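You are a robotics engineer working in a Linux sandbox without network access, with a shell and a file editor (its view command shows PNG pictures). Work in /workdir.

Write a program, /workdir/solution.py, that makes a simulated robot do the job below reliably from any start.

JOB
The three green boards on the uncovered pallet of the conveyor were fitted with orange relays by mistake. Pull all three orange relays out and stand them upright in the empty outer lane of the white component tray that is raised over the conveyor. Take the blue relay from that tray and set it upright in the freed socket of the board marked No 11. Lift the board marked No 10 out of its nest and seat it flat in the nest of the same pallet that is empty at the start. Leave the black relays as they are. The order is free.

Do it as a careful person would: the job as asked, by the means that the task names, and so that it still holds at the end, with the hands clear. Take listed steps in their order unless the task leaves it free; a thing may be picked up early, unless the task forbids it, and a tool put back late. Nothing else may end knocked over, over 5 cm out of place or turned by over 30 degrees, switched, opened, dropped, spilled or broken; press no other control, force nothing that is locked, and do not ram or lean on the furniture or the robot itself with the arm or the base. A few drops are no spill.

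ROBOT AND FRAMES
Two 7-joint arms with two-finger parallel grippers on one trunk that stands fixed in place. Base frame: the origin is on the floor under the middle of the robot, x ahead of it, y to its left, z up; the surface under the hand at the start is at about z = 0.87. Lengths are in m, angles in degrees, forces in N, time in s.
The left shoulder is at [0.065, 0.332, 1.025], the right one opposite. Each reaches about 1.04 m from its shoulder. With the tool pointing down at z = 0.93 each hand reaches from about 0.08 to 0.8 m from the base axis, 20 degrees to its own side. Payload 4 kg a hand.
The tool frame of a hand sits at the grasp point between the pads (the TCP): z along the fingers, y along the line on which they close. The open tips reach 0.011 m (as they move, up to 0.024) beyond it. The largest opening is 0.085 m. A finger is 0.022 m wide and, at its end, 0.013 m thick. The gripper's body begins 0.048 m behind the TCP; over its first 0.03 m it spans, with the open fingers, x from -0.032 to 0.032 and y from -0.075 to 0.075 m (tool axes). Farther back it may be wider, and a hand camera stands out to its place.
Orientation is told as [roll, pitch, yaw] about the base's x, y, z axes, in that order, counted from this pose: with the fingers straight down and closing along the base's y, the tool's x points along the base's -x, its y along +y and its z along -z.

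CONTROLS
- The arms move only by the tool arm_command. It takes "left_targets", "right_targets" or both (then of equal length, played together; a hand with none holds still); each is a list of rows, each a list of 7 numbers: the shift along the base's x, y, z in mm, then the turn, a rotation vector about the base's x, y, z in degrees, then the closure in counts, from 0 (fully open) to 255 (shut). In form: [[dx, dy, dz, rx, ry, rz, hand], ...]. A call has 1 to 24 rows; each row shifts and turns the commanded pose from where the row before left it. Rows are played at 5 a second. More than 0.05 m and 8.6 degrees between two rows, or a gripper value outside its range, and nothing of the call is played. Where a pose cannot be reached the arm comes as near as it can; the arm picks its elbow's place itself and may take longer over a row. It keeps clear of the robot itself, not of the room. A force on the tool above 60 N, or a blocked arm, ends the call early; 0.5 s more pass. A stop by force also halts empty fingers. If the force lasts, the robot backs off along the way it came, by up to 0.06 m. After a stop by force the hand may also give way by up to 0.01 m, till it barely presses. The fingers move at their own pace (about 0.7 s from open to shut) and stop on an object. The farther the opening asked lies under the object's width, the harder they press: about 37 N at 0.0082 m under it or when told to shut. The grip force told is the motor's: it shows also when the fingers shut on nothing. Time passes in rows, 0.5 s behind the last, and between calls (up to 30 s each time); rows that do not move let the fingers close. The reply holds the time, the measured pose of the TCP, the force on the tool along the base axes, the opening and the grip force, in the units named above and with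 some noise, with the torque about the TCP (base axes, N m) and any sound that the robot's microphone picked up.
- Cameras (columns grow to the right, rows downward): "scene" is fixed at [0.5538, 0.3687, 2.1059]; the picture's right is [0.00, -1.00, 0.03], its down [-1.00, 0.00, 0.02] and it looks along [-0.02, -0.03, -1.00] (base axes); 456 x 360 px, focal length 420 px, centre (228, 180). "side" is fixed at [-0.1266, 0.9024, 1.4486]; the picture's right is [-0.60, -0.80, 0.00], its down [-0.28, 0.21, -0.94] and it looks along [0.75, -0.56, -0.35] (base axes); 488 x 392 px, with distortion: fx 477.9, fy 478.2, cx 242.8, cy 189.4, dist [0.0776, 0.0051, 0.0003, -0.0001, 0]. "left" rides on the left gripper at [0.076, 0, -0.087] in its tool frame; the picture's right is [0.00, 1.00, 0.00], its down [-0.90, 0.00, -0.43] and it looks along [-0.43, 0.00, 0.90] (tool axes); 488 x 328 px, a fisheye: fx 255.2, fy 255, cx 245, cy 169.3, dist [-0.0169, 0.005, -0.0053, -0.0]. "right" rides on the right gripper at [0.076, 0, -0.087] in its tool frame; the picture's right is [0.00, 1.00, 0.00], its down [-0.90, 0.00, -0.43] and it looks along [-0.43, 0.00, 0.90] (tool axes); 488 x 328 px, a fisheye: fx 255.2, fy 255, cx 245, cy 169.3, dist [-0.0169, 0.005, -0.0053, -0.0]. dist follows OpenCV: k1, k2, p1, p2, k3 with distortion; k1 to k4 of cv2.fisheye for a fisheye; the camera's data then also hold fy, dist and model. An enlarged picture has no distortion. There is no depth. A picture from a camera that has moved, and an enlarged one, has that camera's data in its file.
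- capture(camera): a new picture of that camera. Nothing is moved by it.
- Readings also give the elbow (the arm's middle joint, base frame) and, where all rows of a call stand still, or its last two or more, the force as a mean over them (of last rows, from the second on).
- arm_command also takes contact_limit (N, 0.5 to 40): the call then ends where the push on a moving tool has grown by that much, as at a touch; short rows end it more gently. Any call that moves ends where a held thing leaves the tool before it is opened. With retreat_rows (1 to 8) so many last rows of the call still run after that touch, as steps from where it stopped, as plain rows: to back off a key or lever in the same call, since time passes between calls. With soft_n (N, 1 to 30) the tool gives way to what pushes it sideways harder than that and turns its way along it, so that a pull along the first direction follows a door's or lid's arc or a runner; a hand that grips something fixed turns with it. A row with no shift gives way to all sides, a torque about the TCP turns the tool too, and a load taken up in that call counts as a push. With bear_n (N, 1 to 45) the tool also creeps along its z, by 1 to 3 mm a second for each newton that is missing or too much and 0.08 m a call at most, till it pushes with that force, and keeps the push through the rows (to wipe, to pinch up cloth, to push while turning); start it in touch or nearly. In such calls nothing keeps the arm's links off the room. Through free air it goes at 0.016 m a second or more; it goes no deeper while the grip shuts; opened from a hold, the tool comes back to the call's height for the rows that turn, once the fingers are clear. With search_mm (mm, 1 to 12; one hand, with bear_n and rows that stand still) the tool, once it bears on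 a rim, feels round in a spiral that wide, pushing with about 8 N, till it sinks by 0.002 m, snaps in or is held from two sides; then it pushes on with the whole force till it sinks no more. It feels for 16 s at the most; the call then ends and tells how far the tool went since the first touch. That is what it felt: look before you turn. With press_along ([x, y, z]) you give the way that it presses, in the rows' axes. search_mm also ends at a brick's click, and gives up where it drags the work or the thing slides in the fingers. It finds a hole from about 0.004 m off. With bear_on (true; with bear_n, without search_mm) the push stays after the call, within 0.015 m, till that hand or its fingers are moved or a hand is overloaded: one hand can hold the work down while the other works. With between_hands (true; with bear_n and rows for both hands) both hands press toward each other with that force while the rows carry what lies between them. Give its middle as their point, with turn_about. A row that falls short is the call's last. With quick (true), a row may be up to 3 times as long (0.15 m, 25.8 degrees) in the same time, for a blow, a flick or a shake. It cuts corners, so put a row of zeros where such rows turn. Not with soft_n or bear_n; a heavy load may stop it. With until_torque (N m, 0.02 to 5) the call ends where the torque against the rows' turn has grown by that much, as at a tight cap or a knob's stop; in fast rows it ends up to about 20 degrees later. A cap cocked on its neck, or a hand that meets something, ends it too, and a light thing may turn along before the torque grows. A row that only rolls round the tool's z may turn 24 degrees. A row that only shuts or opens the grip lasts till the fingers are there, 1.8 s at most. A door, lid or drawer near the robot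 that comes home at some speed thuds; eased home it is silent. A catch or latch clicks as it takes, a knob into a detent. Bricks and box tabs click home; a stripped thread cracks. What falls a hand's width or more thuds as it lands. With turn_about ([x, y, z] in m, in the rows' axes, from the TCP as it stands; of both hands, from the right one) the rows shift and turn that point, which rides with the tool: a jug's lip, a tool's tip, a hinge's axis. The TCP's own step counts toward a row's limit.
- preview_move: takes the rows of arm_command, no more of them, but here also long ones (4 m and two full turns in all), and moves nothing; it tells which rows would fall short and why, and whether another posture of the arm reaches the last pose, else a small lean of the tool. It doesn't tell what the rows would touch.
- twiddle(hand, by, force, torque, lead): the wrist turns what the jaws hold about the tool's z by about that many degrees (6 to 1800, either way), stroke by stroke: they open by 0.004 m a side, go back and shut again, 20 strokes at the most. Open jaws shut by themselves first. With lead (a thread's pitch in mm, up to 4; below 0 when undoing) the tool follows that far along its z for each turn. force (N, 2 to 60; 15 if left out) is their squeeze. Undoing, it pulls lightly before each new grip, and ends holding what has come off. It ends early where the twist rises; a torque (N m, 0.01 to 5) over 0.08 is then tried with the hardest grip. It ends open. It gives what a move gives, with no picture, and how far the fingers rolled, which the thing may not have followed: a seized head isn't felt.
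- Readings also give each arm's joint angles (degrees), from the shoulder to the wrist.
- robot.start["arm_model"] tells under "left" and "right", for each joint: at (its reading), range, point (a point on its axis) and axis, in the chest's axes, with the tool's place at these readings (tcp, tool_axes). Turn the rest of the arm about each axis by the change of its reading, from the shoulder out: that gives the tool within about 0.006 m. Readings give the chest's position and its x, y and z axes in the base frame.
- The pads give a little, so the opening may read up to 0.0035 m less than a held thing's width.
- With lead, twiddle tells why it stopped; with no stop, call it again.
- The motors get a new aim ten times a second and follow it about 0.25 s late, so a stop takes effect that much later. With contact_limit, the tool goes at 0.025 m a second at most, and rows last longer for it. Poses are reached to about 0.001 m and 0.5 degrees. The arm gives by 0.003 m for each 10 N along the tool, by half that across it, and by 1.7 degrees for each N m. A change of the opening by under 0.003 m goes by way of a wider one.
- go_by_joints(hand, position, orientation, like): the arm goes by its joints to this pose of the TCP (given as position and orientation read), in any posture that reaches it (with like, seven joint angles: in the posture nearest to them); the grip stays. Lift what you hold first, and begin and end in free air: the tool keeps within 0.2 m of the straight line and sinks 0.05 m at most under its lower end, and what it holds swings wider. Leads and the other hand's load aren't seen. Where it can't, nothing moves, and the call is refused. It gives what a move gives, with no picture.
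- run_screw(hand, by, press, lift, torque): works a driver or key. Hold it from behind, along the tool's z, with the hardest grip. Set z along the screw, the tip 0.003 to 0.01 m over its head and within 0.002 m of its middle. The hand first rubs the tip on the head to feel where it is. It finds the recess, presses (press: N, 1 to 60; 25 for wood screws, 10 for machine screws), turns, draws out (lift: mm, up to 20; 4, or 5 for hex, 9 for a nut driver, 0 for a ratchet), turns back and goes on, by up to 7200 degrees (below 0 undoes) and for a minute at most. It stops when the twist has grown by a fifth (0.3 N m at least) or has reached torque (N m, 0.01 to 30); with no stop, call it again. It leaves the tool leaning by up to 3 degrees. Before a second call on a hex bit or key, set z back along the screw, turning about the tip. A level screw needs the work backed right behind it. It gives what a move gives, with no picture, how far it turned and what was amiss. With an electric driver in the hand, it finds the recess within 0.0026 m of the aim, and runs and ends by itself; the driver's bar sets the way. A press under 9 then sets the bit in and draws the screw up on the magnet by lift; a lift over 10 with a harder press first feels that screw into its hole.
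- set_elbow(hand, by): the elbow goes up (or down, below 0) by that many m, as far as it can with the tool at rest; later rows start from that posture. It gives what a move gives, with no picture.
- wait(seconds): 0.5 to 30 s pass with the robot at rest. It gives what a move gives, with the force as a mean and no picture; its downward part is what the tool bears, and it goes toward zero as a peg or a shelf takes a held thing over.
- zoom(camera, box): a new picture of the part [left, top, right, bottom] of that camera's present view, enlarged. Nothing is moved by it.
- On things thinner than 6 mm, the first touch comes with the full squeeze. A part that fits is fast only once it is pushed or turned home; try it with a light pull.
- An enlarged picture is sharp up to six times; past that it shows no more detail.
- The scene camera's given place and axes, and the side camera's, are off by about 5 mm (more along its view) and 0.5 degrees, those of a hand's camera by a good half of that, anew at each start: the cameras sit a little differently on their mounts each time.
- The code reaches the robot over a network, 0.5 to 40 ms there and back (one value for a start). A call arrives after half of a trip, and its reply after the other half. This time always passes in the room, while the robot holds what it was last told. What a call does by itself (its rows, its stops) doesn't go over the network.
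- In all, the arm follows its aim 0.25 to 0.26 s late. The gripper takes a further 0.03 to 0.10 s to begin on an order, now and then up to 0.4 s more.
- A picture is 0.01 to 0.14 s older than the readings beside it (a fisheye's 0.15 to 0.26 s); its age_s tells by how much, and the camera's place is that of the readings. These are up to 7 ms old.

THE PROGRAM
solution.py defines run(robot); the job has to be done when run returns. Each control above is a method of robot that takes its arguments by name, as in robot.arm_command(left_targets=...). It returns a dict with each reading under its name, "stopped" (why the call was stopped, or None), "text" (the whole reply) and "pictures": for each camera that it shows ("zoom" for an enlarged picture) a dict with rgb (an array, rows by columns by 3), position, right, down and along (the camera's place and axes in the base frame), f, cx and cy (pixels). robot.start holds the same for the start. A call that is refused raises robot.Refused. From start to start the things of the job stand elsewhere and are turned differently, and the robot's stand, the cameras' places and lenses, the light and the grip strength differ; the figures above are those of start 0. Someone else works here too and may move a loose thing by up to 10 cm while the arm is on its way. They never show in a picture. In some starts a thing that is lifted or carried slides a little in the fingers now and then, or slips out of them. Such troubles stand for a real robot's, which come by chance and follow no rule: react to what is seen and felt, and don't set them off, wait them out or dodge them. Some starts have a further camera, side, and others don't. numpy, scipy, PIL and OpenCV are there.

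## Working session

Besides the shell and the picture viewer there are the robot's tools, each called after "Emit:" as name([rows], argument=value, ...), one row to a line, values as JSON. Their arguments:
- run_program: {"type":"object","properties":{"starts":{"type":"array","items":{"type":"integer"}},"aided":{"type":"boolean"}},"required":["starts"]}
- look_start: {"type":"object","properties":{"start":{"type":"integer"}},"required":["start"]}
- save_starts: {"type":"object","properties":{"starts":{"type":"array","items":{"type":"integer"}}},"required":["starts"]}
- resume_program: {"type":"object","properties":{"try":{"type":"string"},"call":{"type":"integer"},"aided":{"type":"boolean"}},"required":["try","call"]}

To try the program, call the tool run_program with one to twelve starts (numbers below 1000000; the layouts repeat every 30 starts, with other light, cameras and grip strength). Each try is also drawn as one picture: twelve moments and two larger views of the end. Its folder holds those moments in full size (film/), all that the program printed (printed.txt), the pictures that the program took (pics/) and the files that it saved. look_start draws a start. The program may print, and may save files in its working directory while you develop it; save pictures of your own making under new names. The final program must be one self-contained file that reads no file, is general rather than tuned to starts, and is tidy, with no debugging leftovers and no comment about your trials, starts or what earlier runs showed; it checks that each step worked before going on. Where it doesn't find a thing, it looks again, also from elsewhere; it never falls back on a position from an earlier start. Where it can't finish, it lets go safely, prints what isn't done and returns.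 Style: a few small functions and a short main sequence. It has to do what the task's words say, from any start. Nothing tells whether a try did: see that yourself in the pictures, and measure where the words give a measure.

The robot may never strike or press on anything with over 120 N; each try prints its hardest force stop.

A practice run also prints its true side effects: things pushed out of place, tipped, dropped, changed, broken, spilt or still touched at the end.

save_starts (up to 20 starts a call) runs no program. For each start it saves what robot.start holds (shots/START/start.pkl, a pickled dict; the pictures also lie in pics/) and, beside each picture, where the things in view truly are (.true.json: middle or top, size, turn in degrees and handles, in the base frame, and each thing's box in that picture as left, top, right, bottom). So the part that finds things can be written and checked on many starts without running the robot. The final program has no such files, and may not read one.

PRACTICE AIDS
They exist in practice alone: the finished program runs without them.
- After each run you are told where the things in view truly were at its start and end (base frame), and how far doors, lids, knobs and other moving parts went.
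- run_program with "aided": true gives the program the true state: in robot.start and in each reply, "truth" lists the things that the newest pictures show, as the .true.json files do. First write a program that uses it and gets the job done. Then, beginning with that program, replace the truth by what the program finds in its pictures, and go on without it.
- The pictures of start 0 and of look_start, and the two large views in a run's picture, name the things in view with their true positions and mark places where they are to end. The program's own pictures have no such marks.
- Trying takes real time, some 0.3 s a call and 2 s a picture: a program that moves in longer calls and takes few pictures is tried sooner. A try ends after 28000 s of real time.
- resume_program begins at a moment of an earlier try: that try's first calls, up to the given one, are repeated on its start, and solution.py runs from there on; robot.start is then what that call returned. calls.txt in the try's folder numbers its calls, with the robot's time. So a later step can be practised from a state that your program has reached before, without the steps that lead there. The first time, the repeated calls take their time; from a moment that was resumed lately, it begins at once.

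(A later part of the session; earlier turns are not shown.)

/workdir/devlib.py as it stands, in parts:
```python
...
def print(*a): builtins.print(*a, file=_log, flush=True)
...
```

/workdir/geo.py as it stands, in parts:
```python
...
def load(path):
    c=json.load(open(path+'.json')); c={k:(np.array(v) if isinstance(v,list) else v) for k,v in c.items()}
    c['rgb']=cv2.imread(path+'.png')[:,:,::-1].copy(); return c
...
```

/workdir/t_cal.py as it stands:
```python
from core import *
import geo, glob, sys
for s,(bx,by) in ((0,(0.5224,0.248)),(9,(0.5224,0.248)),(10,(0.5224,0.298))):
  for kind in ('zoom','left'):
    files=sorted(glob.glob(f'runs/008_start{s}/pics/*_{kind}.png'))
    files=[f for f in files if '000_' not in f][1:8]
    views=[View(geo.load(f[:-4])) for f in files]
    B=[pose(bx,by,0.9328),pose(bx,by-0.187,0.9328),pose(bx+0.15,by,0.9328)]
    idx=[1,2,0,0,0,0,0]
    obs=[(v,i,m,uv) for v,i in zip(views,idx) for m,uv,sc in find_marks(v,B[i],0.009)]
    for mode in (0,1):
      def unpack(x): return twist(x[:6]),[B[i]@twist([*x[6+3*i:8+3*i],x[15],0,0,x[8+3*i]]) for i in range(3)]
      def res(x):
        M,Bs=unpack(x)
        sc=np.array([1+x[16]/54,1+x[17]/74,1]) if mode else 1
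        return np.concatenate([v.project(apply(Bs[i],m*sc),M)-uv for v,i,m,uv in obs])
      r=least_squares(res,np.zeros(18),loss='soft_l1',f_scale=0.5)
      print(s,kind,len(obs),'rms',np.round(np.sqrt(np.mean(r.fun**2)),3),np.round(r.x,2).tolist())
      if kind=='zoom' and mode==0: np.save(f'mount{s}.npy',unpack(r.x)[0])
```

```bash
cd /workdir && cat solution.py && cat geo.py && cat kin.py && cat mont.py && nproc && free -g
```

```text
_log = open('log.txt', 'w')
import builtins
def print(*a): builtins.print(*a, file=_log, flush=True)
import numpy as np, pickle
from scipy.spatial.transform import Rotation as Rot
def ori(yaw=0, lean=30):
    return Rot.from_euler('xyz', [0, lean, 180 + yaw], degrees=True)
class Arm:
    def __init__(s, robot):
        s.r = robot; s.last = robot.start; s.g = 0; s.out = []
    @property
    def p(s): return np.array(s.last['left_position'])
    @property
    def R(s): return Rot.from_euler('xyz', s.last['left_orientation'], degrees=True)
    def say(s, tag=''):
        l = s.last
        extra = [x for x in l['text'].split('\n') if not x.startswith(('left_', 'right_', 'chest', 'time', 'left joints allow'))]
        print(tag, l['time'], l['left_position'], l['left_orientation'], 'F', l['left_ft_force'], 'M', l['left_moment'], 'w', l['left_gripper_width'], l['left_grasp_force'], l['stopped'], extra)
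    def rows(s, rows, tag='', **kw):
        s.last = s.r.arm_command(left_targets=[list(map(float, r)) for r in rows], **kw); s.say(tag); return s.last
    def move(s, p=None, R=None, g=None, step=0.04, tag='', **kw):
        p = s.p if p is None else np.array(p, float); R = s.R if R is None else R
        if g is not None: s.g = g
        d = p - s.p; rv = (R * s.R.inv()).as_rotvec(degrees=True)
        n = max(1, int(np.ceil(max(np.linalg.norm(d) / step, np.linalg.norm(rv) / 8))))
        rows = [[*(d / n * 1000), *(rv / n), s.g]] * n
        for i in range(0, n, 24):
            s.rows(rows[i:i+24], tag, **kw)
        return s.last
    def shift(s, d, n=1, tag='', **kw):
        return s.rows([[*(np.array(d) / n * 1000), 0, 0, 0, s.g]] * n, tag, **kw)
    def grip(s, g):
        s.g = g; return s.rows([[0,0,0,0,0,0,g]], 'grip')
    def cap(s, c='left'):
        r = s.r.capture(camera=c); s.out.append((dict(s.last), r)); return r
    def zoom(s, c, b):
        r = s.r.zoom(camera=c, box=b); s.out.append((dict(s.last), r)); return r
    def truth(s):
        r = s.cap('scene')
        for t in r.get('truth', []):
            if t['name'] in ('relay', 'circuit board'): print('    ', t['name'], t['centre'], t['yaw'], t['tilt'])
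    def save(s): pickle.dump(s.out, open('out.pkl', 'wb'))
def things(r, name): return [t for t in r['truth'] if t['name'].startswith(name)]
def run(robot):
    a = Arm(robot); S = robot.start
    lane = np.array(things(S, 'third')[0]['top']); sock = np.array(things(S, 'relay socket')[0]['top']); nest = np.array(things(S, 'back right')[0]['top'])
    a.last = robot.go_by_joints(hand='left', position=[0.45, 0.25, 1.2], orientation=[0, 30, 180], like=[0, 0, 0, 90, 0, 60, 0])
    mid = sock + [-0.077, -0.145, 0]
    def look(t, yaw, lean, d, box=(81, 0, 409, 328), side=0):
        R = Rot.from_euler('x', side, degrees=True) * ori(yaw, lean); T = R.as_matrix() @ np.diag([-1., 1, -1])
        p = t - T @ (np.array([0.076, 0, -0.087]) + d * np.array([-0.43, 0, 0.9]))
        a.move(p, R); a.rows([[0, 0, 0, 0, 0, 0, a.g]] * 2); a.cap(); a.zoom('left', list(box))
    look(mid, 0, 25, 0.33)
    b9, b10, b11 = sock + [-0.152, -0.052, 0], sock + [-0.152, -0.239, 0], sock + [-0.002, -0.052, 0]
    B = (135, 59, 355, 279)
    look(b10, 0, 25, 0.24, B); look(b11, 0, 25, 0.24, B); look(b9, 0, 25, 0.24, B)
    look(b9, 60, 15, 0.24, B); look(b9, 0, 0, 0.24, B); look(b9, -60, 15, 0.24, B); look(b9, 0, 45, 0.24, B)
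    look(nest, 0, 25, 0.24, B)
    look(sock + [-0.07, 0.13, -0.05], 0, 25, 0.33)
    look(sock + [-0.07, 0.13, -0.05], 0, 40, 0.36)
    a.move([0.48, 0.4, 1.2], ori())
    look(lane + [-0.02, 0, 0], 0, 32, 0.245)
    look(lane + [-0.08, 0.112, 0], 0, 32, 0.21)
    look(lane + [-0.08, -0.1, 0], 0, 32, 0.245)
    a.move([0.5, 0.3, 1.2], ori())
    t = sock + [-0.007, 0, 0.08]
    def rep(tag):
        print('##', tag, np.round((a.p - t) * 1000, 1), np.round((a.R * ori().inv()).as_rotvec(degrees=True), 1), a.last['left_joint angles'])
    a.move(t, ori()); rep('arrive')
    for i in range(3): a.rows([[0] * 7]); rep('still')
    for ax in range(3):
        for sg in (1, 1, 1, 1, -1, -1, -1, -1, -1, -1, 1, 1):
            d = np.zeros(3); d[ax] = sg * 0.0005; a.shift(d); rep(f'ax{ax} {sg}')
    for i in range(5): a.shift(t - a.p); rep('corr')
    a.shift([0, 0, 0.01]); rep('up10'); a.shift([0, 0, -0.01]); rep('down10'); a.shift([0, 0, -0.01], contact_limit=3); rep('down10')
    a.shift([0, 0, 0.1], 4)
    a.save()
import cv2, numpy as np, json
def load(path):
    c=json.load(open(path+'.json')); c={k:(np.array(v) if isinstance(v,list) else v) for k,v in c.items()}
    c['rgb']=cv2.imread(path+'.png')[:,:,::-1].copy(); return c
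def project(c,P):
    d=np.asarray(P,float)-c['position']; x,y,z=d@c['right'],d@c['down'],d@c['along']
    if c.get('model')=='fisheye':
        r=np.hypot(x,y)+1e-12; t=np.arctan2(r,z); k=c['dist']; s=t*(1+k[0]*t**2+k[1]*t**4+k[2]*t**6+k[3]*t**8)/r
        u,v=x*s,y*s
    else:
        u,v=x/z,y/z
        if 'dist' in c:
            k=c['dist']; r2=u*u+v*v; s=1+k[0]*r2+k[1]*r2**2; u,v=u*s,v*s
    return np.stack([c['f']*u+c['cx'],c.get('fy',c['f'])*v+c['cy']],-1)
def ray(c,uv):
    u,v=(uv[0]-c['cx'])/c['f'],(uv[1]-c['cy'])/c.get('fy',c['f'])
    if c.get('model')=='fisheye':
        rd=np.hypot(u,v); t=rd; k=c['dist']
        for _ in range(10): t=rd/(1+k[0]*t**2+k[1]*t**4+k[2]*t**6)
        u,v=u/rd*np.tan(t),v/rd*np.tan(t)
    elif 'dist' in c:
        k=c['dist']; a,b=u,v
        for _ in range(10): r2=a*a+b*b; s=1+k[0]*r2+k[1]*r2**2; a,b=u/s,v/s
        u,v=a,b
    d=c['along']+u*c['right']+v*c['down']; return d/np.linalg.norm(d)
def onz(c,uv,z):
    d=ray(c,uv); return c['position']+d*(z-c['position'][2])/d[2]
def tri(obs):
    A=np.zeros((3,3)); b=np.zeros(3)
    for c,uv in obs:
        d=ray(c,uv); M=np.eye(3)-np.outer(d,d); A+=M; b+=M@c['position']
    return np.linalg.solve(A,b)
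def rectify(c,centre,z,hx,hy,res):
    xs=centre[0]+np.arange(hx,-hx,-res); ys=centre[1]+np.arange(hy,-hy,-res)
    X,Y=np.meshgrid(xs,ys,indexing='ij'); uv=project(c,np.stack([X,Y,np.full_like(X,z)],-1)).astype(np.float32)
    return cv2.remap(c['rgb'],uv[...,0]-0.5,uv[...,1]-0.5,cv2.INTER_CUBIC)
def grid(im,centre,hx,hy,res,step=0.01):
    im=im.copy()
    for k in range(-int(hx/step),int(hx/step)+1):
        r=int(round((hx-k*step)/res)); cv2.line(im,(0,r),(12,r),(255,255,0),1); cv2.putText(im,str(round(k*step*1000)),(14,r+4),0,0.35,(255,255,0),1)
    for k in range(-int(hy/step),int(hy/step)+1):
        r=int(round((hy-k*step)/res)); cv2.line(im,(r,0),(r,12),(255,255,0),1); cv2.putText(im,str(round(k*step*1000)),(r-8,24),0,0.35,(255,255,0),1)
    return im
import numpy as np, pickle
from scipy.spatial.transform import Rotation as Rot
from scipy.optimize import least_squares
st=pickle.load(open('shots/0/start.pkl','rb'))
M=st['arm_model']['left']; CH=np.array(st['chest position'])
AT=np.array(M['at']); RG=np.array(M['range']); PT=np.array(M['point']); AX=np.array(M['axis']); AX/=np.linalg.norm(AX,axis=1)[:,None]
R0=np.diag([-1.,1,-1])
def fk(q, all=False):
    R=np.eye(3); t=np.zeros(3); pts=[]
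    for i in range(7):
        pts.append(R@PT[i]+t+CH)
        Ri=Rot.from_rotvec(AX[i]*np.radians(q[i]-AT[i])).as_matrix()
        t=t+R@(PT[i]-Ri@PT[i]); R=R@Ri
    p=R@np.array(M['tcp'])+t+CH
    if all: return p,R,pts
    return p,R   # R: turn from down pose
def ik(p,R,q0,margin=3):
    def f(q):
        a,B=fk(q); return np.r_[(a-p)*1000,np.degrees(Rot.from_matrix(B@R.T).as_rotvec())*5,(q-q0)*0.002]
    lo,hi=RG[:,0]+margin,RG[:,1]-margin
    r=least_squares(f,np.clip(q0,lo+.01,hi-.01),bounds=(lo,hi))
    return r.x,np.linalg.norm(r.fun[:6])
def ori(yaw,lean,side=0):
    return (Rot.from_euler('x',side,degrees=True)*Rot.from_euler('y',-lean,degrees=True)*Rot.from_euler('z',yaw,degrees=True)).as_matrix()
if __name__=='__main__':
    print(fk([21.6, 20.6, 16.4, 86.5, -6.1, 73.8, 175.6]))
    print(ori(180,25)@R0)
    for p in [(0.551,0.796,1.10),(0.551,0.796,1.17),(0.551,0.796,1.20),(0.65,0.796,1.17),(0.72,0.796,1.10),(0.72,0.796,1.17),(0.55,0.684,1.2),(0.68,0.684,1.1),(0.68,0.684,1.17),(0.68,0.684,1.2),(0.674,0.3,0.96),(0.474,0.113,0.96),(0.72,0.05,0.96),(0.63,0.05,0.96),(0.63,0.05,1.0),(0.55,0.3,1.2)]:
        print(p)
        for lean in (0,15,20,25,30,35):
            q,e=ik(np.array(p),ori(180,lean),np.array([-20,40,0,50,0,80,20.]))
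            print('   ',lean,np.round(q),round(e,1))
import cv2, numpy as np, sys
def mont(files, out, cols=2, scale=1.0, label=True):
    ims=[cv2.imread(f) if isinstance(f,str) else f for f in files]
    ims=[cv2.resize(i,None,fx=scale,fy=scale,interpolation=cv2.INTER_CUBIC if scale>1 else cv2.INTER_AREA) for i in ims]
    h=max(i.shape[0] for i in ims); w=max(i.shape[1] for i in ims)
    rows=(len(ims)+cols-1)//cols
    M=np.zeros((rows*h,cols*w,3),np.uint8)
    for k,i in enumerate(ims):
        i=i.copy()
        if label and isinstance(files[k],str): cv2.putText(i,files[k].split('/')[-1][:-4],(3,12),0,0.4,(0,255,255),1)
        M[k//cols*h:k//cols*h+i.shape[0],k%cols*w:k%cols*w+i.shape[1]]=i
    cv2.imwrite(out,M)
if __name__=='__main__':
    mont(sys.argv[4:],sys.argv[1],int(sys.argv[2]),float(sys.argv[3]))
2
               total        used        free      shared  buff/cache   available
Mem:               3           0           3           0           0           3
Swap:              0           0           0
```

View /workdir/start0/pics/000_scene.png

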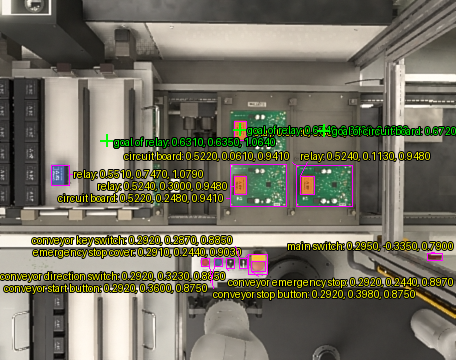

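```bash
cd /workdir && ls runs/008_start0/pics runs/008_start0 && python3 mont.py v/m1.png 4 0.8 $(ls runs/008_start0/pics/*_zoom.png | head -14) && cat shots/0/pics/000_scene.true.json | python3 -c "
import json,sys
d=json.load(sys.stdin)
for t in (d if isinstance(d,list) else d.get('things',d)): print(t)"
```

```text
runs/008_start0:
calls.txt
film
film.png
log.txt
out.pkl
pics
printed.txt
solution.py

runs/008_start0/pics:
000_left.json
000_left.png
000_right.json
000_right.png
000_scene.json
000_scene.png
000_side.json
000_side.png
005_left.json
005_left.png
006_zoom.json
006_zoom.png
010_left.json
010_left.png
011_zoom.json
011_zoom.png
014_left.json
014_left.png
015_zoom.json
015_zoom.png
019_left.json
019_left.png
020_zoom.json
020_zoom.png
023_left.json
023_left.png
024_zoom.json
024_zoom.png
028_left.json
028_left.png
029_zoom.json
029_zoom.png
032_left.json
032_left.png
033_zoom.json
033_zoom.png
037_left.json
037_left.png
038_zoom.json
038_zoom.png
041_left.json
041_left.png
042_zoom.json
042_zoom.png
046_left.json
046_left.png
047_zoom.json
047_zoom.png
050_left.json
050_left.png
051_zoom.json
051_zoom.png
056_left.json
056_left.png
057_zoom.json
057_zoom.png
060_left.json
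060_left.png
061_zoom.json
061_zoom.png
065_left.json
065_left.png
066_zoom.json
066_zoom.png
{'name': 'relay', 'centre': [0.524, 0.3, 0.948], 'size': [0.032, 0.05, 0.03], 'yaw': -90.0, 'tilt': 0, 'foot_top_z': [0.933, 0.963], 'box': [234, 176, 246, 194]}
{'name': 'third lane of the cell component tray', 'top': [0.631, 0.635, 1.064], 'size': [0.076, 0.3], 'yaw': -90.0}
{'name': 'relay', 'centre': [0.674, 0.3, 0.948], 'size': [0.032, 0.05, 0.03], 'yaw': -90.0, 'tilt': 0, 'foot_top_z': [0.933, 0.963], 'box': [234, 121, 246, 140]}
{'name': 'relay', 'centre': [0.524, 0.113, 0.948], 'size': [0.032, 0.05, 0.03], 'yaw': -90.0, 'tilt': 0, 'foot_top_z': [0.933, 0.963], 'box': [300, 176, 314, 194]}
{'name': 'relay', 'centre': [0.551, 0.747, 1.079], 'size': [0.032, 0.05, 0.03], 'yaw': -90.0, 'tilt': 0, 'foot_top_z': [1.064, 1.094], 'box': [51, 165, 69, 185]}
{'name': 'relay socket of board No 11', 'top': [0.674, 0.3, 0.933], 'size': [0.034, 0.052], 'yaw': -90.0}
{'name': 'circuit board', 'centre': [0.522, 0.061, 0.941], 'size': [0.158, 0.118, 0.02], 'yaw': -90.0, 'tilt': 0, 'foot_top_z': [0.931, 0.951], 'box': [296, 165, 352, 206]}
{'name': 'back right nest of pallet 3', 'top': [0.672, 0.061, 0.931], 'size': [0.161, 0.121], 'yaw': -90.0}
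{'name': 'main switch', 'centre': [0.295, -0.335, 0.79], 'handles': [[0.286, -0.335, 0.79]], 'moves': 'turns', 'axis': [1.0, 0.0, 0.0], 'pivot': [0.312, -0.335, 0.79], 'now': 90.0, 'shut_open': [0.0, 90.0], 'box': [427, 253, 442, 260]}
{'name': 'emergency stop cover', 'centre': [0.291, 0.244, 0.903], 'handles': [[0.272, 0.244, 0.906]], 'moves': 'turns', 'axis': [0.0, 1.0, 0.0], 'pivot': [0.321, 0.244, 0.916], 'now': -0.0, 'shut_open': [0.0, 135.0], 'box': [248, 254, 267, 274]}
{'name': 'conveyor direction switch', 'centre': [0.292, 0.323, 0.885], 'handles': [[0.292, 0.323, 0.892]], 'moves': 'turns', 'axis': [0.0, 0.0, -1.0], 'pivot': [0.292, 0.323, 0.866], 'now': 0.0, 'shut_open': [-45.0, 45.0], 'box': [226, 258, 234, 268]}
{'name': 'conveyor emergency stop', 'centre': [0.292, 0.244, 0.897], 'handles': [[0.292, 0.244, 0.9]], 'moves': 'slides', 'axis': [0.0, 0.0, -1.0], 'now': 0.0, 'shut_open': [0.0, 0.007], 'box': [251, 261, 265, 271]}
{'name': 'conveyor key switch', 'centre': [0.292, 0.287, 0.885], 'handles': [[0.292, 0.287, 0.892]], 'moves': 'turns', 'axis': [0.0, 0.0, -1.0], 'pivot': [0.292, 0.287, 0.866], 'now': 0.0, 'shut_open': [0.0, 90.0], 'box': [239, 258, 247, 268]}
{'name': 'conveyor start button', 'centre': [0.292, 0.36, 0.875], 'handles': [[0.292, 0.36, 0.879]], 'moves': 'slides', 'axis': [0.0, 0.0, -1.0], 'now': -0.0, 'shut_open': [0.0, 0.004], 'box': [214, 258, 222, 266]}
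{'name': 'conveyor stop button', 'centre': [0.292, 0.398, 0.875], 'handles': [[0.292, 0.398, 0.879]], 'moves': 'slides', 'axis': [0.0, 0.0, -1.0], 'now': -0.0, 'shut_open': [0.0, 0.004], 'box': [201, 258, 209, 266]}
{'name': 'circuit board', 'centre': [0.522, 0.248, 0.941], 'size': [0.158, 0.118, 0.02], 'yaw': -90.0, 'tilt': 0, 'foot_top_z': [0.931, 0.951], 'box': [230, 164, 286, 206]}
```

View /workdir/v/m1.png

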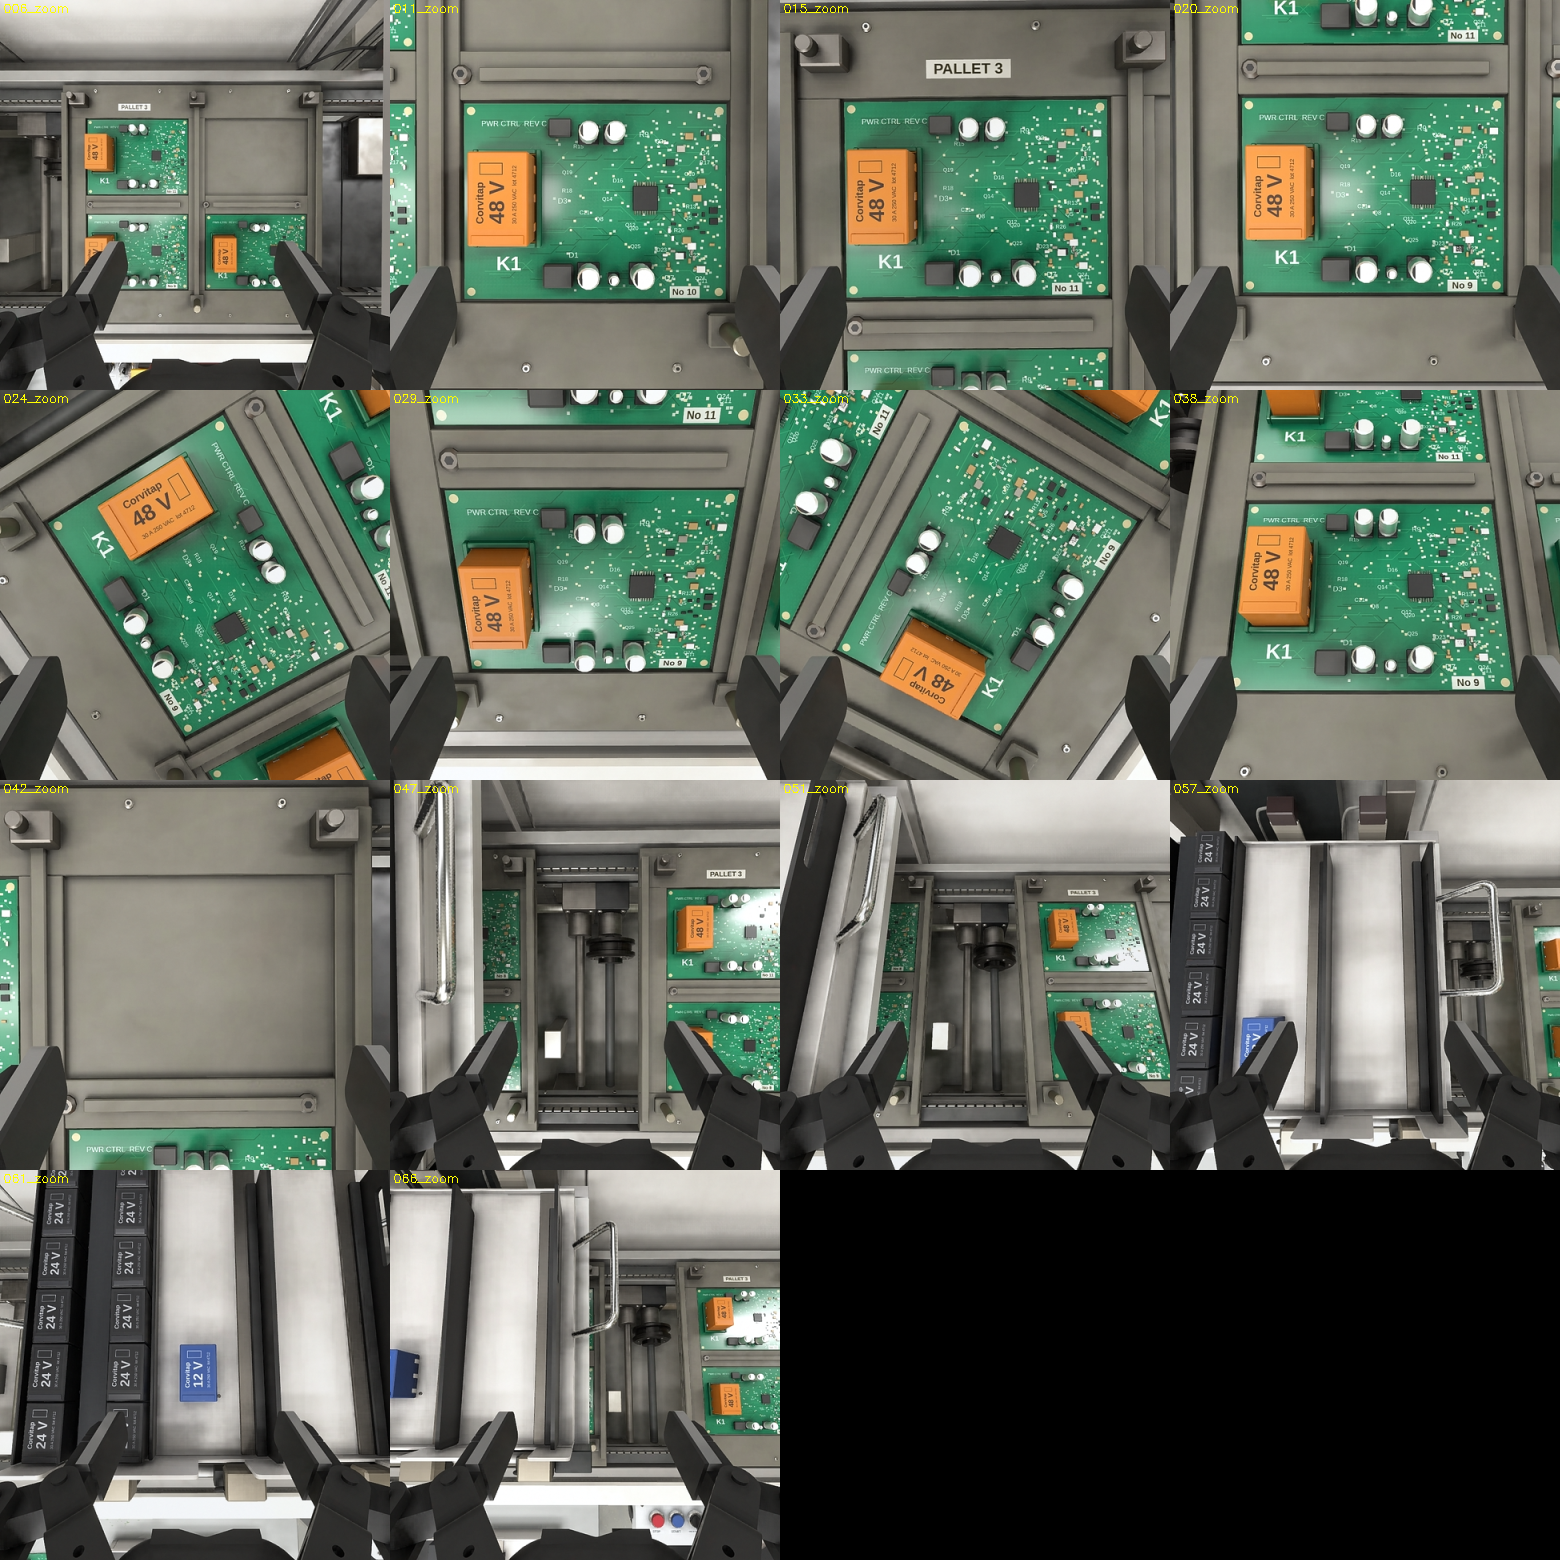

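```bash
cd /workdir && cat runs/008_start0/pics/020_zoom.json; echo; cat runs/008_start0/pics/019_left.json; echo; cat runs/008_start0/printed.txt | tail -30; grep -v '^##' runs/008_start0/log.txt | head -30; python3 t_cal.py
```

```text
{"position": [0.5246, 0.2482, 1.1739], "right": [0.0019, -1.0, 0.0021], "down": [-0.9999, -0.0019, 0.013], "along": [-0.013, -0.0021, -0.9999], "f": 490.0, "cx": 243.8, "cy": 244.6, "age_s": 0.172}
{"position": [0.5246, 0.2482, 1.1739], "right": [0.0019, -1.0, 0.0021], "down": [-0.9999, -0.0019, 0.013], "along": [-0.013, -0.0021, -0.9999], "f": 255.2, "cx": 245.0, "cy": 169.3, "fy": 255.0, "dist": [-0.0169, 0.005, -0.0053, -0.0], "model": "fisheye", "age_s": 0.186}
 11.9 [0.5666, 0.1544, 1.1524] [0.1, 25.1, -179.7] F [-0.7, -0.6, -1.0] M [-0.04, 0.04, -0.05] w 0.0851 0.0 None []
 13.6 [0.5667, 0.1535, 1.1516] [0.1, 25.1, -179.7] F [1.1, -0.9, 0.1] M [-0.01, 0.02, -0.03] w 0.0851 0.0 None []
 15.1 [0.494, 0.0633, 1.061] [0.1, 25.1, -179.7] F [0.1, -0.8, 0.1] M [-0.02, 0.01, 0.0] w 0.0851 0.1 None []
 16.0 [0.4941, 0.0637, 1.0616] [0.1, 25.1, -179.7] F [0.4, -0.5, 0.0] M [-0.01, 0.01, 0.01] w 0.0851 0.1 None []
 17.8 [0.6429, 0.2452, 1.061] [0.2, 24.8, 179.6] F [-0.3, -1.5, -0.7] M [0.06, -0.04, 0.02] w 0.0851 0.1 None []
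 18.7 [0.6428, 0.2455, 1.0612] [0.0, 25.0, 179.7] F [0.2, -0.3, -0.3] M [0.0, 0.0, 0.02] w 0.0851 0.1 None []
 20.2 [0.4907, 0.2492, 1.0622] [0.0, 24.9, -179.9] F [0.3, 0.0, -0.1] M [-0.04, -0.03, 0.03] w 0.0851 0.1 None []
 21.2 [0.4912, 0.2492, 1.0622] [0.0, 24.7, -179.9] F [-0.1, -0.5, -0.4] M [-0.01, -0.01, 0.03] w 0.0851 0.0 None []
 23.5 [0.5172, 0.2413, 1.0641] [0.1, 15.3, -120.1] F [0.6, 0.3, 0.7] M [-0.02, -0.02, 0.0] w 0.0851 0.0 None []
 24.4 [0.5171, 0.2413, 1.0645] [0.1, 15.3, -120.1] F [1.1, -0.8, -0.4] M [0.0, 0.01, 0.02] w 0.0851 0.2 None []
 26.6 [0.5499, 0.2487, 1.0608] [0.2, -0.1, -180.0] F [-0.2, -0.7, 0.6] M [-0.01, 0.02, 0.03] w 0.0851 0.2 None []
 27.5 [0.5497, 0.2486, 1.0612] [0.2, 0.0, -179.8] F [-0.6, 0.7, -0.3] M [-0.03, 0.01, 0.08] w 0.0851 0.1 None []
 29.7 [0.5184, 0.2543, 1.065] [-0.5, 14.8, 119.5] F [-0.5, -0.6, -0.9] M [0.01, -0.01, -0.01] w 0.0851 0.0 None []
 30.6 [0.5187, 0.2542, 1.0649] [-0.4, 14.8, 119.7] F [0.2, -0.4, 0.4] M [-0.02, -0.04, 0.0] w 0.0851 0.1 None []
 33.0 [0.4509, 0.248, 1.0433] [0.3, 45.2, -179.4] F [0.2, -0.8, -0.1] M [0.08, 0.01, 0.0] w 0.0851 0.1 None []
 33.9 [0.4508, 0.2474, 1.0433] [0.1, 45.1, -179.7] F [-0.2, 0.7, -0.4] M [0.0, -0.01, 0.01] w 0.0851 0.1 None []
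 36.1 [0.6418, 0.061, 1.06] [0.3, 25.0, -180.0] F [0.3, -0.1, -0.1] M [-0.01, -0.02, 0.0] w 0.0851 0.0 None []
 37.0 [0.6414, 0.0612, 1.0603] [0.5, 25.1, -180.0] F [0.2, -0.5, -0.8] M [0.0, 0.0, 0.03] w 0.0851 0.0 None []
 39.8 [0.576, 0.4313, 1.1007] [-0.3, 24.8, 179.9] F [0.5, -0.4, -0.1] M [0.06, 0.03, 0.01] w 0.0851 0.0 None []
 40.7 [0.576, 0.4312, 1.1006] [-0.4, 24.7, 179.9] F [-0.3, -0.7, 0.2] M [0.0, 0.02, -0.01] w 0.0851 0.0 None []
 42.6 [0.5121, 0.4266, 1.1153] [0.3, 40.1, -179.7] F [0.1, -0.6, -0.8] M [0.02, 0.01, -0.02] w 0.0851 0.0 None []
 43.5 [0.5122, 0.4275, 1.1155] [0.3, 40.1, -179.8] F [0.0, -0.6, -0.3] M [0.02, 0.01, -0.02] w 0.0851 0.2 None []
 44.7 [0.4788, 0.3997, 1.2003] [-0.2, 30.2, -180.0] F [-0.2, 0.5, 0.7] M [0.05, 0.05, 0.01] w 0.0851 0.1 None []
 48.0 [0.565, 0.6357, 1.1931] [0.1, 31.7, 179.9] F [-0.4, 0.1, -0.3] M [-0.02, 0.01, 0.02] w 0.0851 0.1 None []
 49.7 [0.565, 0.6369, 1.192] [0.1, 31.7, 179.9] F [0.3, 0.3, -0.3] M [0.0, 0.03, 0.03] w 0.0851 0.0 None []
 51.1 [0.5087, 0.7465, 1.1592] [0.0, 32.3, 179.8] F [-0.2, 0.2, -0.1] M [0.03, 0.04, 0.01] w 0.0851 0.1 None []
 52.0 [0.5086, 0.7467, 1.1591] [-0.2, 32.2, 179.8] F [0.0, -0.1, -0.3] M [0.01, -0.02, -0.01] w 0.0851 0.1 None []
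 53.9 [0.5054, 0.5341, 1.1911] [0.2, 32.1, -179.8] F [0.6, 1.1, 0.5] M [0.03, -0.01, -0.04] w 0.0851 0.0 None []
 54.9 [0.5056, 0.5341, 1.1914] [0.1, 32.1, -179.7] F [-0.5, -0.1, -0.3] M [0.0, -0.01, -0.02] w 0.0851 0.1 None []
 56.6 [0.5012, 0.3004, 1.2009] [-0.3, 29.9, 179.8] F [0.4, 0.0, -0.8] M [-0.05, 0.02, -0.02] w 0.0851 0.0 None []
0 zoom 28 rms 0.316 [-2.88, -1.16, 5.0, -0.02, -0.16, 0.08, 0.31, -1.42, 0.06, 0.29, -1.25, 0.08, 0.29, -1.62, 0.08, 1.22, 0.0, 0.0]
0 zoom 28 rms 0.312 [-2.78, -1.13, 9.76, -0.02, -0.16, 0.09, 0.31, -1.42, 0.05, 0.33, -1.21, 0.07, 0.3, -1.7, 0.07, 1.21, -1.14, -1.47]
0 left 28 rms 0.161 [-2.85, -0.84, 4.66, 0.01, -0.12, -0.08, 0.26, -1.44, 0.22, 0.21, -1.26, 0.21, 0.21, -1.56, 0.23, 1.34, 0.0, 0.0]
0 left 28 rms 0.156 [-2.71, -0.78, 12.32, 0.02, -0.12, -0.07, 0.26, -1.45, 0.2, 0.29, -1.2, 0.2, 0.23, -1.67, 0.21, 1.33, -1.81, -2.38]
9 zoom 27 rms 0.242 [-1.56, -1.55, -5.22, -0.04, 0.34, -0.18, 0.26, 0.99, 0.44, 0.44, 1.12, 0.44, 0.57, 0.91, 0.44, 1.23, 0.0, 0.0]
9 zoom 27 rms 0.196 [-1.94, -1.86, -37.77, -0.04, 0.36, -0.45, 0.34, 1.1, 0.71, 0.47, 1.05, 0.72, 0.64, 1.07, 0.72, 1.06, 7.17, 9.97]
9 left 28 rms 0.249 [-1.57, -1.16, -5.64, 0.01, 0.39, -0.41, 0.27, 0.9, 0.67, 0.41, 1.11, 0.68, 0.6, 0.9, 0.65, 1.5, 0.0, 0.0]
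9 left 28 rms 0.236 [-2.26, -1.58, -59.98, 0.0, 0.42, -0.81, 0.39, 1.06, 1.07, 0.46, 1.01, 1.08, 0.74, 1.18, 1.06, 1.28, 11.98, 16.59]
10 zoom 28 rms 0.269 [-1.24, 1.14, 2.63, -0.1, 0.07, -0.76, -1.52, -0.6, 1.08, -1.41, -0.63, 1.07, -1.65, -0.24, 1.07, 1.39, 0.0, 0.0]
10 zoom 28 rms 0.247 [-1.14, 1.03, -14.11, -0.11, 0.05, -0.54, -1.46, -0.71, 0.86, -1.45, -0.69, 0.85, -1.39, -0.24, 0.85, 1.3, 3.79, 5.29]
10 left 28 rms 0.138 [-1.05, 1.45, 2.36, -0.05, 0.08, -1.1, -1.51, -0.64, 1.41, -1.39, -0.65, 1.42, -1.65, -0.22, 1.38, 1.51, 0.0, 0.0]
10 left 28 rms 0.13 [-1.06, 1.42, 1.45, -0.06, 0.08, -1.1, -1.5, -0.65, 1.4, -1.38, -0.65, 1.42, -1.62, -0.22, 1.37, 1.47, 0.16, 0.33]
```

```bash
cd /workdir && cat runs/007_start1/solution.py | sed -n '40,200p'; head -60 runs/007_start1/log.txt | cut -c1-200
```

```text
        for t in r.get('truth', []):
            if t['name'] in ('relay', 'circuit board'): print('    ', t['name'], t['centre'], t['yaw'], t['tilt'])
    def save(s): pickle.dump(s.out, open('out.pkl', 'wb'))
def things(r, name): return [t for t in r['truth'] if t['name'].startswith(name)]
def nearest(r, name, p):
    return min([t for t in things(r, name) if 'centre' in t], key=lambda t: np.linalg.norm(np.array(t['centre']) - p))
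class Lost(Exception): pass
def run(robot):
    a = Arm(robot); S = robot.start
    lane = np.array(things(S, 'third')[0]['top']); sock = np.array(things(S, 'relay socket')[0]['top']); nest = np.array(things(S, 'back right')[0]['top'])
    a.last = robot.go_by_joints(hand='left', position=[0.45, 0.25, 1.2], orientation=[0, 30, 180], like=[0, 0, 0, 90, 0, 60, 0]); a.say('joints')
    def mv(*k, **kw):
        a.move(*k, **kw)
        if a.last['stopped'] and 'as much as was asked' not in a.last['stopped']:
            print('!!STOP', a.last['stopped']); a.truth(); a.cap(); a.cap('side') if 'side' in S['pictures'] else 0; raise Lost
    def show(tag, name):
        t = nearest(a.cap(), name, a.p); print('##', tag, name, t['centre'], t['yaw'], t['tilt'], 'rel', np.round((np.array(t['centre']) - a.p) * 1000), a.last['left_orientation'])
    def pick(p):
        mv(p + [-0.007, 0, 0.075], ori(), g=115)
        t = nearest(a.cap(), 'relay', p); c = np.array(t['centre']); print('## pick', p, t)
        yaw = (t['yaw'] + 90 + 90) % 180 - 90
        g = c + Rot.from_euler('z', yaw, degrees=True).apply([-0.007, 0, 0.02])
        mv(g + [0, 0, 0.05], ori(yaw)); mv(g, ori(yaw), step=0.015); mv(g, ori(yaw)); a.grip(255)
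        mv(g + [0, 0, 0.03], ori(yaw), step=0.01); show('lifted', 'relay')
    def place(p):
        g = p + [-0.007, 0, 0.035]
        mv(g + [0, 0, 0.015], ori()); mv(g + [0, 0, 0.015], ori()); show('over', 'relay')
        mv(g - [0, 0, 0.005], ori(), contact_limit=4); a.grip(115); a.shift([0, 0, 0.05], 3); show('placed', 'relay')
    try:
        for k, d in enumerate([(0, 0), (-0.15, 0), (-0.15, -0.187)]):
          try:
            p = sock + [*d, 0.015]
            pick(p)
            mv([a.p[0], 0.35, 1.18], ori()); show('up', 'relay')
            q = lane + [0.02 - 0.06 * k, 0, 0]
            mv([q[0] - 0.007, q[1], 1.18], ori()); place(q); mv([a.p[0], a.p[1], 1.18], ori())
            if k < 2: mv([0.5, 0.35, 1.18], ori())
          except Lost:
            a.move([0.5, 0.35, 1.18], ori(), g=115)
        try:
            p = lane + [-0.08, 0.112, 0.015]
            mv([p[0] - 0.02, p[1], 1.18], ori()); pick(p); mv([p[0] - 0.02, p[1], 1.18], ori()); show('up', 'relay')
            mv([sock[0] - 0.05, 0.35, 1.18], ori()); place(sock)
        except Lost:
            a.move([0.5, 0.35, 1.18], ori(), g=115)
        b = nest + [-0.15, 0, 0.01]
        mv([b[0] - 0.0435, b[1] - 0.012, 1.05], ori(0, 0), g=80)
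        t = nearest(a.cap(), 'circuit', b); print('## board', b, t)
        g = np.array(t['centre']) + [-0.0435, -0.012, 0.0215]
        mv(g, ori(0, 0), step=0.015); mv(g, ori(0, 0)); a.grip(255)
        mv(g + [0, 0, 0.025], ori(0, 0), step=0.005); show('lifted', 'circuit')
        g = nest + [-0.0435, -0.012, 0.0315]
        mv(g + [0, 0, 0.025], ori(0, 0), step=0.015); mv(g + [0, 0, 0.012], ori(0, 0)); mv(g + [0, 0, 0.012], ori(0, 0)); show('over', 'circuit')
        mv(g - [0, 0, 0.004], ori(0, 0), contact_limit=5); a.grip(80); a.shift([0, 0, 0.06], 3); show('placed', 'circuit')
    except Lost:
        pass
    a.move([0.45, 0.3, 1.18], ori(), g=0)
    a.save()
joints 7.1 [0.45, 0.2496, 1.1998] [0.1, 30.0, 179.8] F [-0.4, 0.7, 0.4] M [0.0, 0.0, -0.03] w 0.0853 0.1 None []
 10.0 [0.6669, 0.3004, 1.0248] [-0.1, 30.2, -179.8] F [0.7, 0.6, -0.1] M [-0.01, 0.03, 0.0] w 0.0471 0.2 None []
## pick [0.674 0.3   0.948] {'name': 'relay', 'centre': [0.674, 0.3, 0.948], 'size': [0.032, 0.05, 0.03], 'yaw': -90.0, 'tilt': 0, 'foot_top_z': [0.933, 0.963]}
 11.5 [0.6669, 0.3004, 1.0174] [0.1, 29.7, -179.7] F [0.9, 0.0, 0.5] M [0.01, -0.01, -0.04] w 0.0471 0.1 None []
 13.0 [0.667, 0.3001, 0.9659] [-0.1, 30.1, 179.7] F [-1.0, 0.4, 0.1] M [0.03, -0.03, -0.03] w 0.0471 0.0 None []
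 13.7 [0.667, 0.2999, 0.9688] [-0.1, 30.2, 179.7] F [-0.2, 0.4, 0.8] M [-0.01, -0.01, -0.03] w 0.0471 0.1 None []
grip 14.9 [0.6671, 0.2999, 0.969] [-0.1, 30.2, 179.7] F [0.9, 0.0, 1.2] M [0.0, 0.04, 0.02] w 0.0321 21.9 None []
 16.0 [0.6666, 0.2993, 0.9985] [0.1, 29.7, -179.8] F [0.0, 0.6, -0.8] M [0.01, 0.0, 0.0] w 0.0321 21.8 None []
## lifted relay [0.674, 0.299, 0.977] -90.0 0 rel [  7.  -0. -22.] [0.1, 29.7, -179.8]
 17.6 [0.6676, 0.3505, 1.1801] [0.1, 29.8, -179.8] F [-0.2, -0.2, -0.1] M [-0.01, 0.0, 0.02] w 0.0321 22.1 None []
## up relay [0.675, 0.351, 1.159] -90.0 0 rel [  7.   1. -21.] [0.1, 29.8, -179.8]
 19.6 [0.6436, 0.6022, 1.1791] [0.0, 30.4, 180.0] F [-0.4, 0.6, -0.2] M [0.04, 0.04, 0.03] w 0.0321 22.0 None []
 20.6 [0.6448, 0.6014, 1.1148] [0.0, 30.0, -180.0] F [0.3, -0.7, -0.1] M [0.02, 0.04, -0.02] w 0.0321 21.9 None []
 21.3 [0.6435, 0.602, 1.1139] [0.0, 29.8, -180.0] F [-0.4, 0.1, 0.1] M [-0.03, 0.01, -0.03] w 0.0321 21.6 None []
## over relay [0.651, 0.602, 1.093] -90.0 0 rel [  8.   0. -21.] [0.0, 29.8, -180.0]
 22.8 [0.6438, 0.6023, 1.1003] [0.0, 29.9, -180.0] F [0.1, 0.8, 1.5] M [0.01, -0.02, 0.04] w 0.0321 21.7 stopped in row 1 (left hand): the force on the tool changed by as much as was asked; the comman
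grip 23.8 [0.6438, 0.6023, 1.1003] [0.0, 29.9, -180.0] F [-0.4, -1.0, -0.7] M [0.03, -0.01, -0.03] w 0.0473 0.0 None []
 24.9 [0.6433, 0.601, 1.1501] [-0.1, 29.8, -180.0] F [-0.3, 0.5, -0.6] M [-0.01, -0.04, -0.02] w 0.0473 0.0 None []
## placed relay [0.651, 0.602, 1.079] -90.0 0 rel [  8.   1. -71.] [-0.1, 29.8, -180.0]
 25.9 [0.6435, 0.6021, 1.1805] [0.0, 29.9, -179.9] F [0.0, -0.3, 0.5] M [0.01, -0.01, 0.01] w 0.0473 0.0 None []
 28.8 [0.5011, 0.3498, 1.1797] [0.0, 30.3, 179.9] F [-0.2, -0.2, 0.5] M [0.01, 0.01, 0.0] w 0.0473 0.0 None []
 30.3 [0.517, 0.2999, 1.024] [0.0, 30.1, 180.0] F [0.4, -0.8, 1.1] M [-0.02, 0.04, 0.04] w 0.0473 0.1 None []
## pick [0.524 0.3   0.948] {'name': 'relay', 'centre': [0.524, 0.3, 0.948], 'size': [0.032, 0.05, 0.03], 'yaw': -90.0, 'tilt': 0, 'foot_top_z': [0.933, 0.963]}
 31.9 [0.5156, 0.2998, 1.017] [0.0, 30.1, 180.0] F [0.4, -0.2, -0.1] M [-0.01, -0.05, 0.0] w 0.0473 0.0 None []
 33.2 [0.5168, 0.2999, 0.9687] [0.0, 29.9, 179.9] F [0.1, -0.1, 0.0] M [0.0, 0.02, 0.01] w 0.0473 0.1 None []
 34.0 [0.5168, 0.2997, 0.9674] [0.0, 29.9, 179.9] F [0.9, -0.2, -0.3] M [0.02, -0.01, -0.02] w 0.0473 0.0 None []
grip 35.1 [0.5168, 0.2997, 0.9675] [0.0, 29.9, 179.9] F [0.1, 0.0, -0.4] M [-0.01, -0.01, -0.02] w 0.032 21.8 None []
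 36.5 [0.5172, 0.3, 0.9981] [0.0, 29.9, 179.9] F [0.9, -0.4, -1.5] M [-0.02, -0.01, 0.02] w 0.032 21.7 None []
## lifted relay [0.525, 0.3, 0.978] -90.0 0 rel [  8.   0. -20.] [0.0, 29.9, 179.9]
 38.1 [0.5165, 0.351, 1.1798] [-0.1, 30.0, -179.7] F [-0.3, 1.3, -1.7] M [-0.01, 0.05, -0.01] w 0.032 22.4 None []
## up relay [0.524, 0.351, 1.16] -90.0 0 rel [  8.   0. -20.] [-0.1, 30.0, -179.7]
 40.2 [0.5846, 0.6026, 1.1796] [0.0, 30.0, -179.8] F [0.4, -0.1, -1.8] M [0.02, 0.03, 0.0] w 0.032 21.7 None []
 41.2 [0.5842, 0.6019, 1.1151] [-0.1, 30.1, 179.7] F [-0.5, -0.2, 0.7] M [0.07, 0.02, 0.0] w 0.032 21.1 None []
 41.9 [0.584, 0.6021, 1.1134] [0.0, 30.0, 179.7] F [0.0, 0.5, 0.0] M [-0.02, 0.03, -0.01] w 0.032 22.0 None []
## over relay [0.592, 0.602, 1.094] -90.0 0 rel [  8.  -0. -19.] [0.0, 30.0, 179.7]
 43.5 [0.5841, 0.6013, 1.0988] [0.0, 30.0, -179.8] F [-0.8, 1.2, 0.4] M [0.0, 0.03, 0.02] w 0.032 22.3 stopped in row 1 (left hand): the force on the tool changed by as much as was asked; the commande
grip 44.4 [0.5841, 0.6013, 1.0987] [0.0, 30.0, -179.8] F [-0.2, -0.5, 1.3] M [0.02, 0.02, -0.01] w 0.0474 0.1 None []
 45.6 [0.5845, 0.6015, 1.1483] [-0.1, 30.0, -179.8] F [0.2, 0.5, -0.2] M [-0.04, 0.0, -0.01] w 0.0474 0.0 None []
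## placed relay [0.592, 0.601, 1.079] -90.0 0 rel [  7.  -1. -69.] [-0.1, 30.0, -179.8]
 46.5 [0.5851, 0.6004, 1.181] [0.3, 30.0, -179.9] F [-0.1, -0.5, 0.6] M [0.05, 0.02, 0.02] w 0.0474 0.1 None []
 48.5 [0.4988, 0.3506, 1.1799] [0.1, 30.0, -179.9] F [0.4, 0.3, -0.3] M [-0.02, -0.02, -0.01] w 0.0474 0.1 None []
 51.4 [0.5171, 0.113, 1.0245] [0.3, 29.9, -179.9] F [0.1, -1.0, 0.3] M [0.05, 0.05, -0.01] w 0.0474 0.0 None []
## pick [0.524 0.113 0.948] {'name': 'relay', 'centre': [0.524, 0.113, 0.948], 'size': [0.032, 0.05, 0.03], 'yaw': -90.0, 'tilt': 0, 'foot_top_z': [0.933, 0.963]}
 52.9 [0.5173, 0.1122, 1.017] [-0.3, 29.8, 179.8] F [-0.5, 0.3, -0.3] M [0.0, -0.01, 0.0] w 0.0474 0.1 None []
 54.5 [0.5167, 0.114, 0.9674] [0.1, 30.2, -180.0] F [-0.9, -0.5, 0.3] M [-0.02, -0.01, -0.01] w 0.0474 0.0 None []
 55.2 [0.517, 0.1129, 0.9679] [0.1, 30.2, -179.9] F [0.1, 0.1, 0.1] M [0.01, -0.03, -0.02] w 0.0474 0.1 None []
grip 56.3 [0.517, 0.1129, 0.9678] [0.1, 30.2, -180.0] F [0.5, -0.8, 0.5] M [-0.01, -0.04, 0.03] w 0.0323 22.1 None []
 57.7 [0.517, 0.1133, 0.9986] [-0.5, 30.0, 179.8] F [-0.2, -0.7, -0.2] M [-0.01, 0.01, 0.03] w 0.0323 22.0 None []
## lifted relay [0.524, 0.114, 0.978] -90.0 0 rel [  7.   1. -21.] [-0.5, 30.0, 179.8]
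 59.9 [0.5178, 0.3496, 1.18] [0.2, 29.8, 179.9] F [0.4, -0.5, -0.9] M [-0.03, 0.05, -0.01] w 0.0323 22.0 None []
## up relay [0.525, 0.349, 1.16] -90.0 0 rel [  7.  -1. -20.] [0.2, 29.8, 179.9]
 61.9 [0.5224, 0.6026, 1.1809] [0.3, 29.9, -179.7] F [0.6, -0.3, 1.0] M [0.06, 0.04, 0.04] w 0.0323 22.1 None []
 62.8 [0.5237, 0.6016, 1.1145] [-0.1, 30.3, -179.8] F [-0.8, -0.6, -1.0] M [0.02, -0.01, 0.02] w 0.0323 21.6 None []
 63.6 [0.525, 0.6022, 1.1129] [0.2, 29.7, 179.8] F [-0.7, 0.5, -0.6] M [0.0, 0.01, 0.02] w 0.0323 21.6 None []
## over relay [0.532, 0.602, 1.09] -90.0 1 rel [  7.  -0. -23.] [0.2, 29.7, 179.8]
 65.1 [0.5243, 0.6019, 1.1022] [-0.1, 30.2, -179.9] F [-0.2, 0.5, -0.6] M [0.0, 0.04, 0.02] w 0.0323 21.5 stopped in row 1 (left hand): the force on the tool changed by as much as was asked; the comma
grip 66.0 [0.5243, 0.6019, 1.1022] [-0.1, 30.2, -179.9] F [-0.3, 0.5, 0.5] M [-0.01, -0.01, -0.03] w 0.0473 0.0 None []
 67.2 [0.5247, 0.602, 1.151] [-0.1, 30.1, -179.8] F [0.6, 1.1, -0.2] M [-0.02, -0.02, 0.01] w 0.0473 0.1 None []
## placed relay [0.532, 0.602, 1.079] -90.0 0 rel [  7.   0. -72.] [-0.1, 30.1, -179.8]
 68.0 [0.5246, 0.6022, 1.1801] [-0.1, 29.9, 179.7] F [0.0, 0.6, -0.6] M [-0.04, 0.05, -0.02] w 0.0473 0.0 None []
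```

```bash
cd /workdir && python3 - <<'E'
import re,glob,numpy as np
for f in sorted(glob.glob('runs/00[67]_start*/log.txt')):
    ys=[];xs=[]
    for l in open(f):
        m=re.match(r'## (lifted|up|over) relay .* rel \[(.*?)\]',l)
        if m:
            v=np.array(m[2].split(),float)
            if abs(v[1])<5: ys.append(v[1]); xs.append(v[0])
    print(f,len(ys),np.round(np.mean(ys),2) if ys else None)
E
for s in 0 9 10; do python3 - <<E
import json
d=json.load(open('shots/$s/pics/000_scene.true.json'))
for t in (d if isinstance(d,list) else d.get('things',d)):
    if t['name'].startswith(('relay','circuit','back','third')): print($s,t['name'],t.get('centre',t.get('top')),t['yaw'])
E
done; cat runs/008_start10/calls.txt | head -20; cat runs/008_start10/printed.txt
```

```text
runs/007_start1/log.txt 12 0.08
runs/007_start2/log.txt 12 0.0
runs/007_start3/log.txt 12 0.0
runs/007_start4/log.txt 10 -0.2
runs/007_start5/log.txt 12 0.0
runs/007_start6/log.txt 12 0.0
runs/007_start7/log.txt 12 0.0
runs/007_start8/log.txt 12 0.17
0 relay [0.524, 0.3, 0.948] -90.0
0 third lane of the cell component tray [0.631, 0.635, 1.064] -90.0
0 relay [0.674, 0.3, 0.948] -90.0
0 relay [0.524, 0.113, 0.948] -90.0
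0 relay [0.551, 0.747, 1.079] -90.0
0 relay socket of board No 11 [0.674, 0.3, 0.933] -90.0
0 circuit board [0.522, 0.061, 0.941] -90.0
0 back right nest of pallet 3 [0.672, 0.061, 0.931] -90.0
0 circuit board [0.522, 0.248, 0.941] -90.0
9 relay [0.524, 0.3, 0.948] -90.0
9 third lane of the cell component tray [0.631, 0.632, 1.064] -90.0
9 relay [0.674, 0.3, 0.948] -90.0
9 relay [0.524, 0.113, 0.948] -90.0
9 relay [0.551, 0.744, 1.079] -90.0
9 relay socket of board No 11 [0.674, 0.3, 0.933] -90.0
9 circuit board [0.522, 0.061, 0.941] -90.0
9 back right nest of pallet 3 [0.672, 0.061, 0.931] -90.0
9 circuit board [0.522, 0.248, 0.941] -90.0
10 relay [0.524, 0.35, 0.948] -90.0
10 third lane of the cell component tray [0.631, 0.684, 1.064] -90.0
10 relay [0.674, 0.35, 0.948] -90.0
10 relay [0.524, 0.163, 0.948] -90.0
10 relay [0.551, 0.796, 1.079] -90.0
10 relay socket of board No 11 [0.674, 0.35, 0.933] -90.0
10 circuit board [0.522, 0.111, 0.941] -90.0
10 back right nest of pallet 3 [0.672, 0.111, 0.931] -90.0
10 circuit board [0.522, 0.298, 0.941] -90.0
1 9.3 s go_by_joints
2 10.8 s arm_command
3 11.7 s arm_command
4 11.7 s capture
5 11.8 s zoom
6 13.3 s arm_command
7 14.2 s arm_command
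8 14.2 s capture
9 14.3 s zoom
10 16.1 s arm_command
11 17.1 s arm_command
12 17.1 s capture
13 17.1 s zoom
14 18.4 s arm_command
15 19.4 s arm_command
16 19.4 s capture
17 19.4 s zoom
18 21.6 s arm_command
19 22.6 s arm_command
20 22.6 s capture
```

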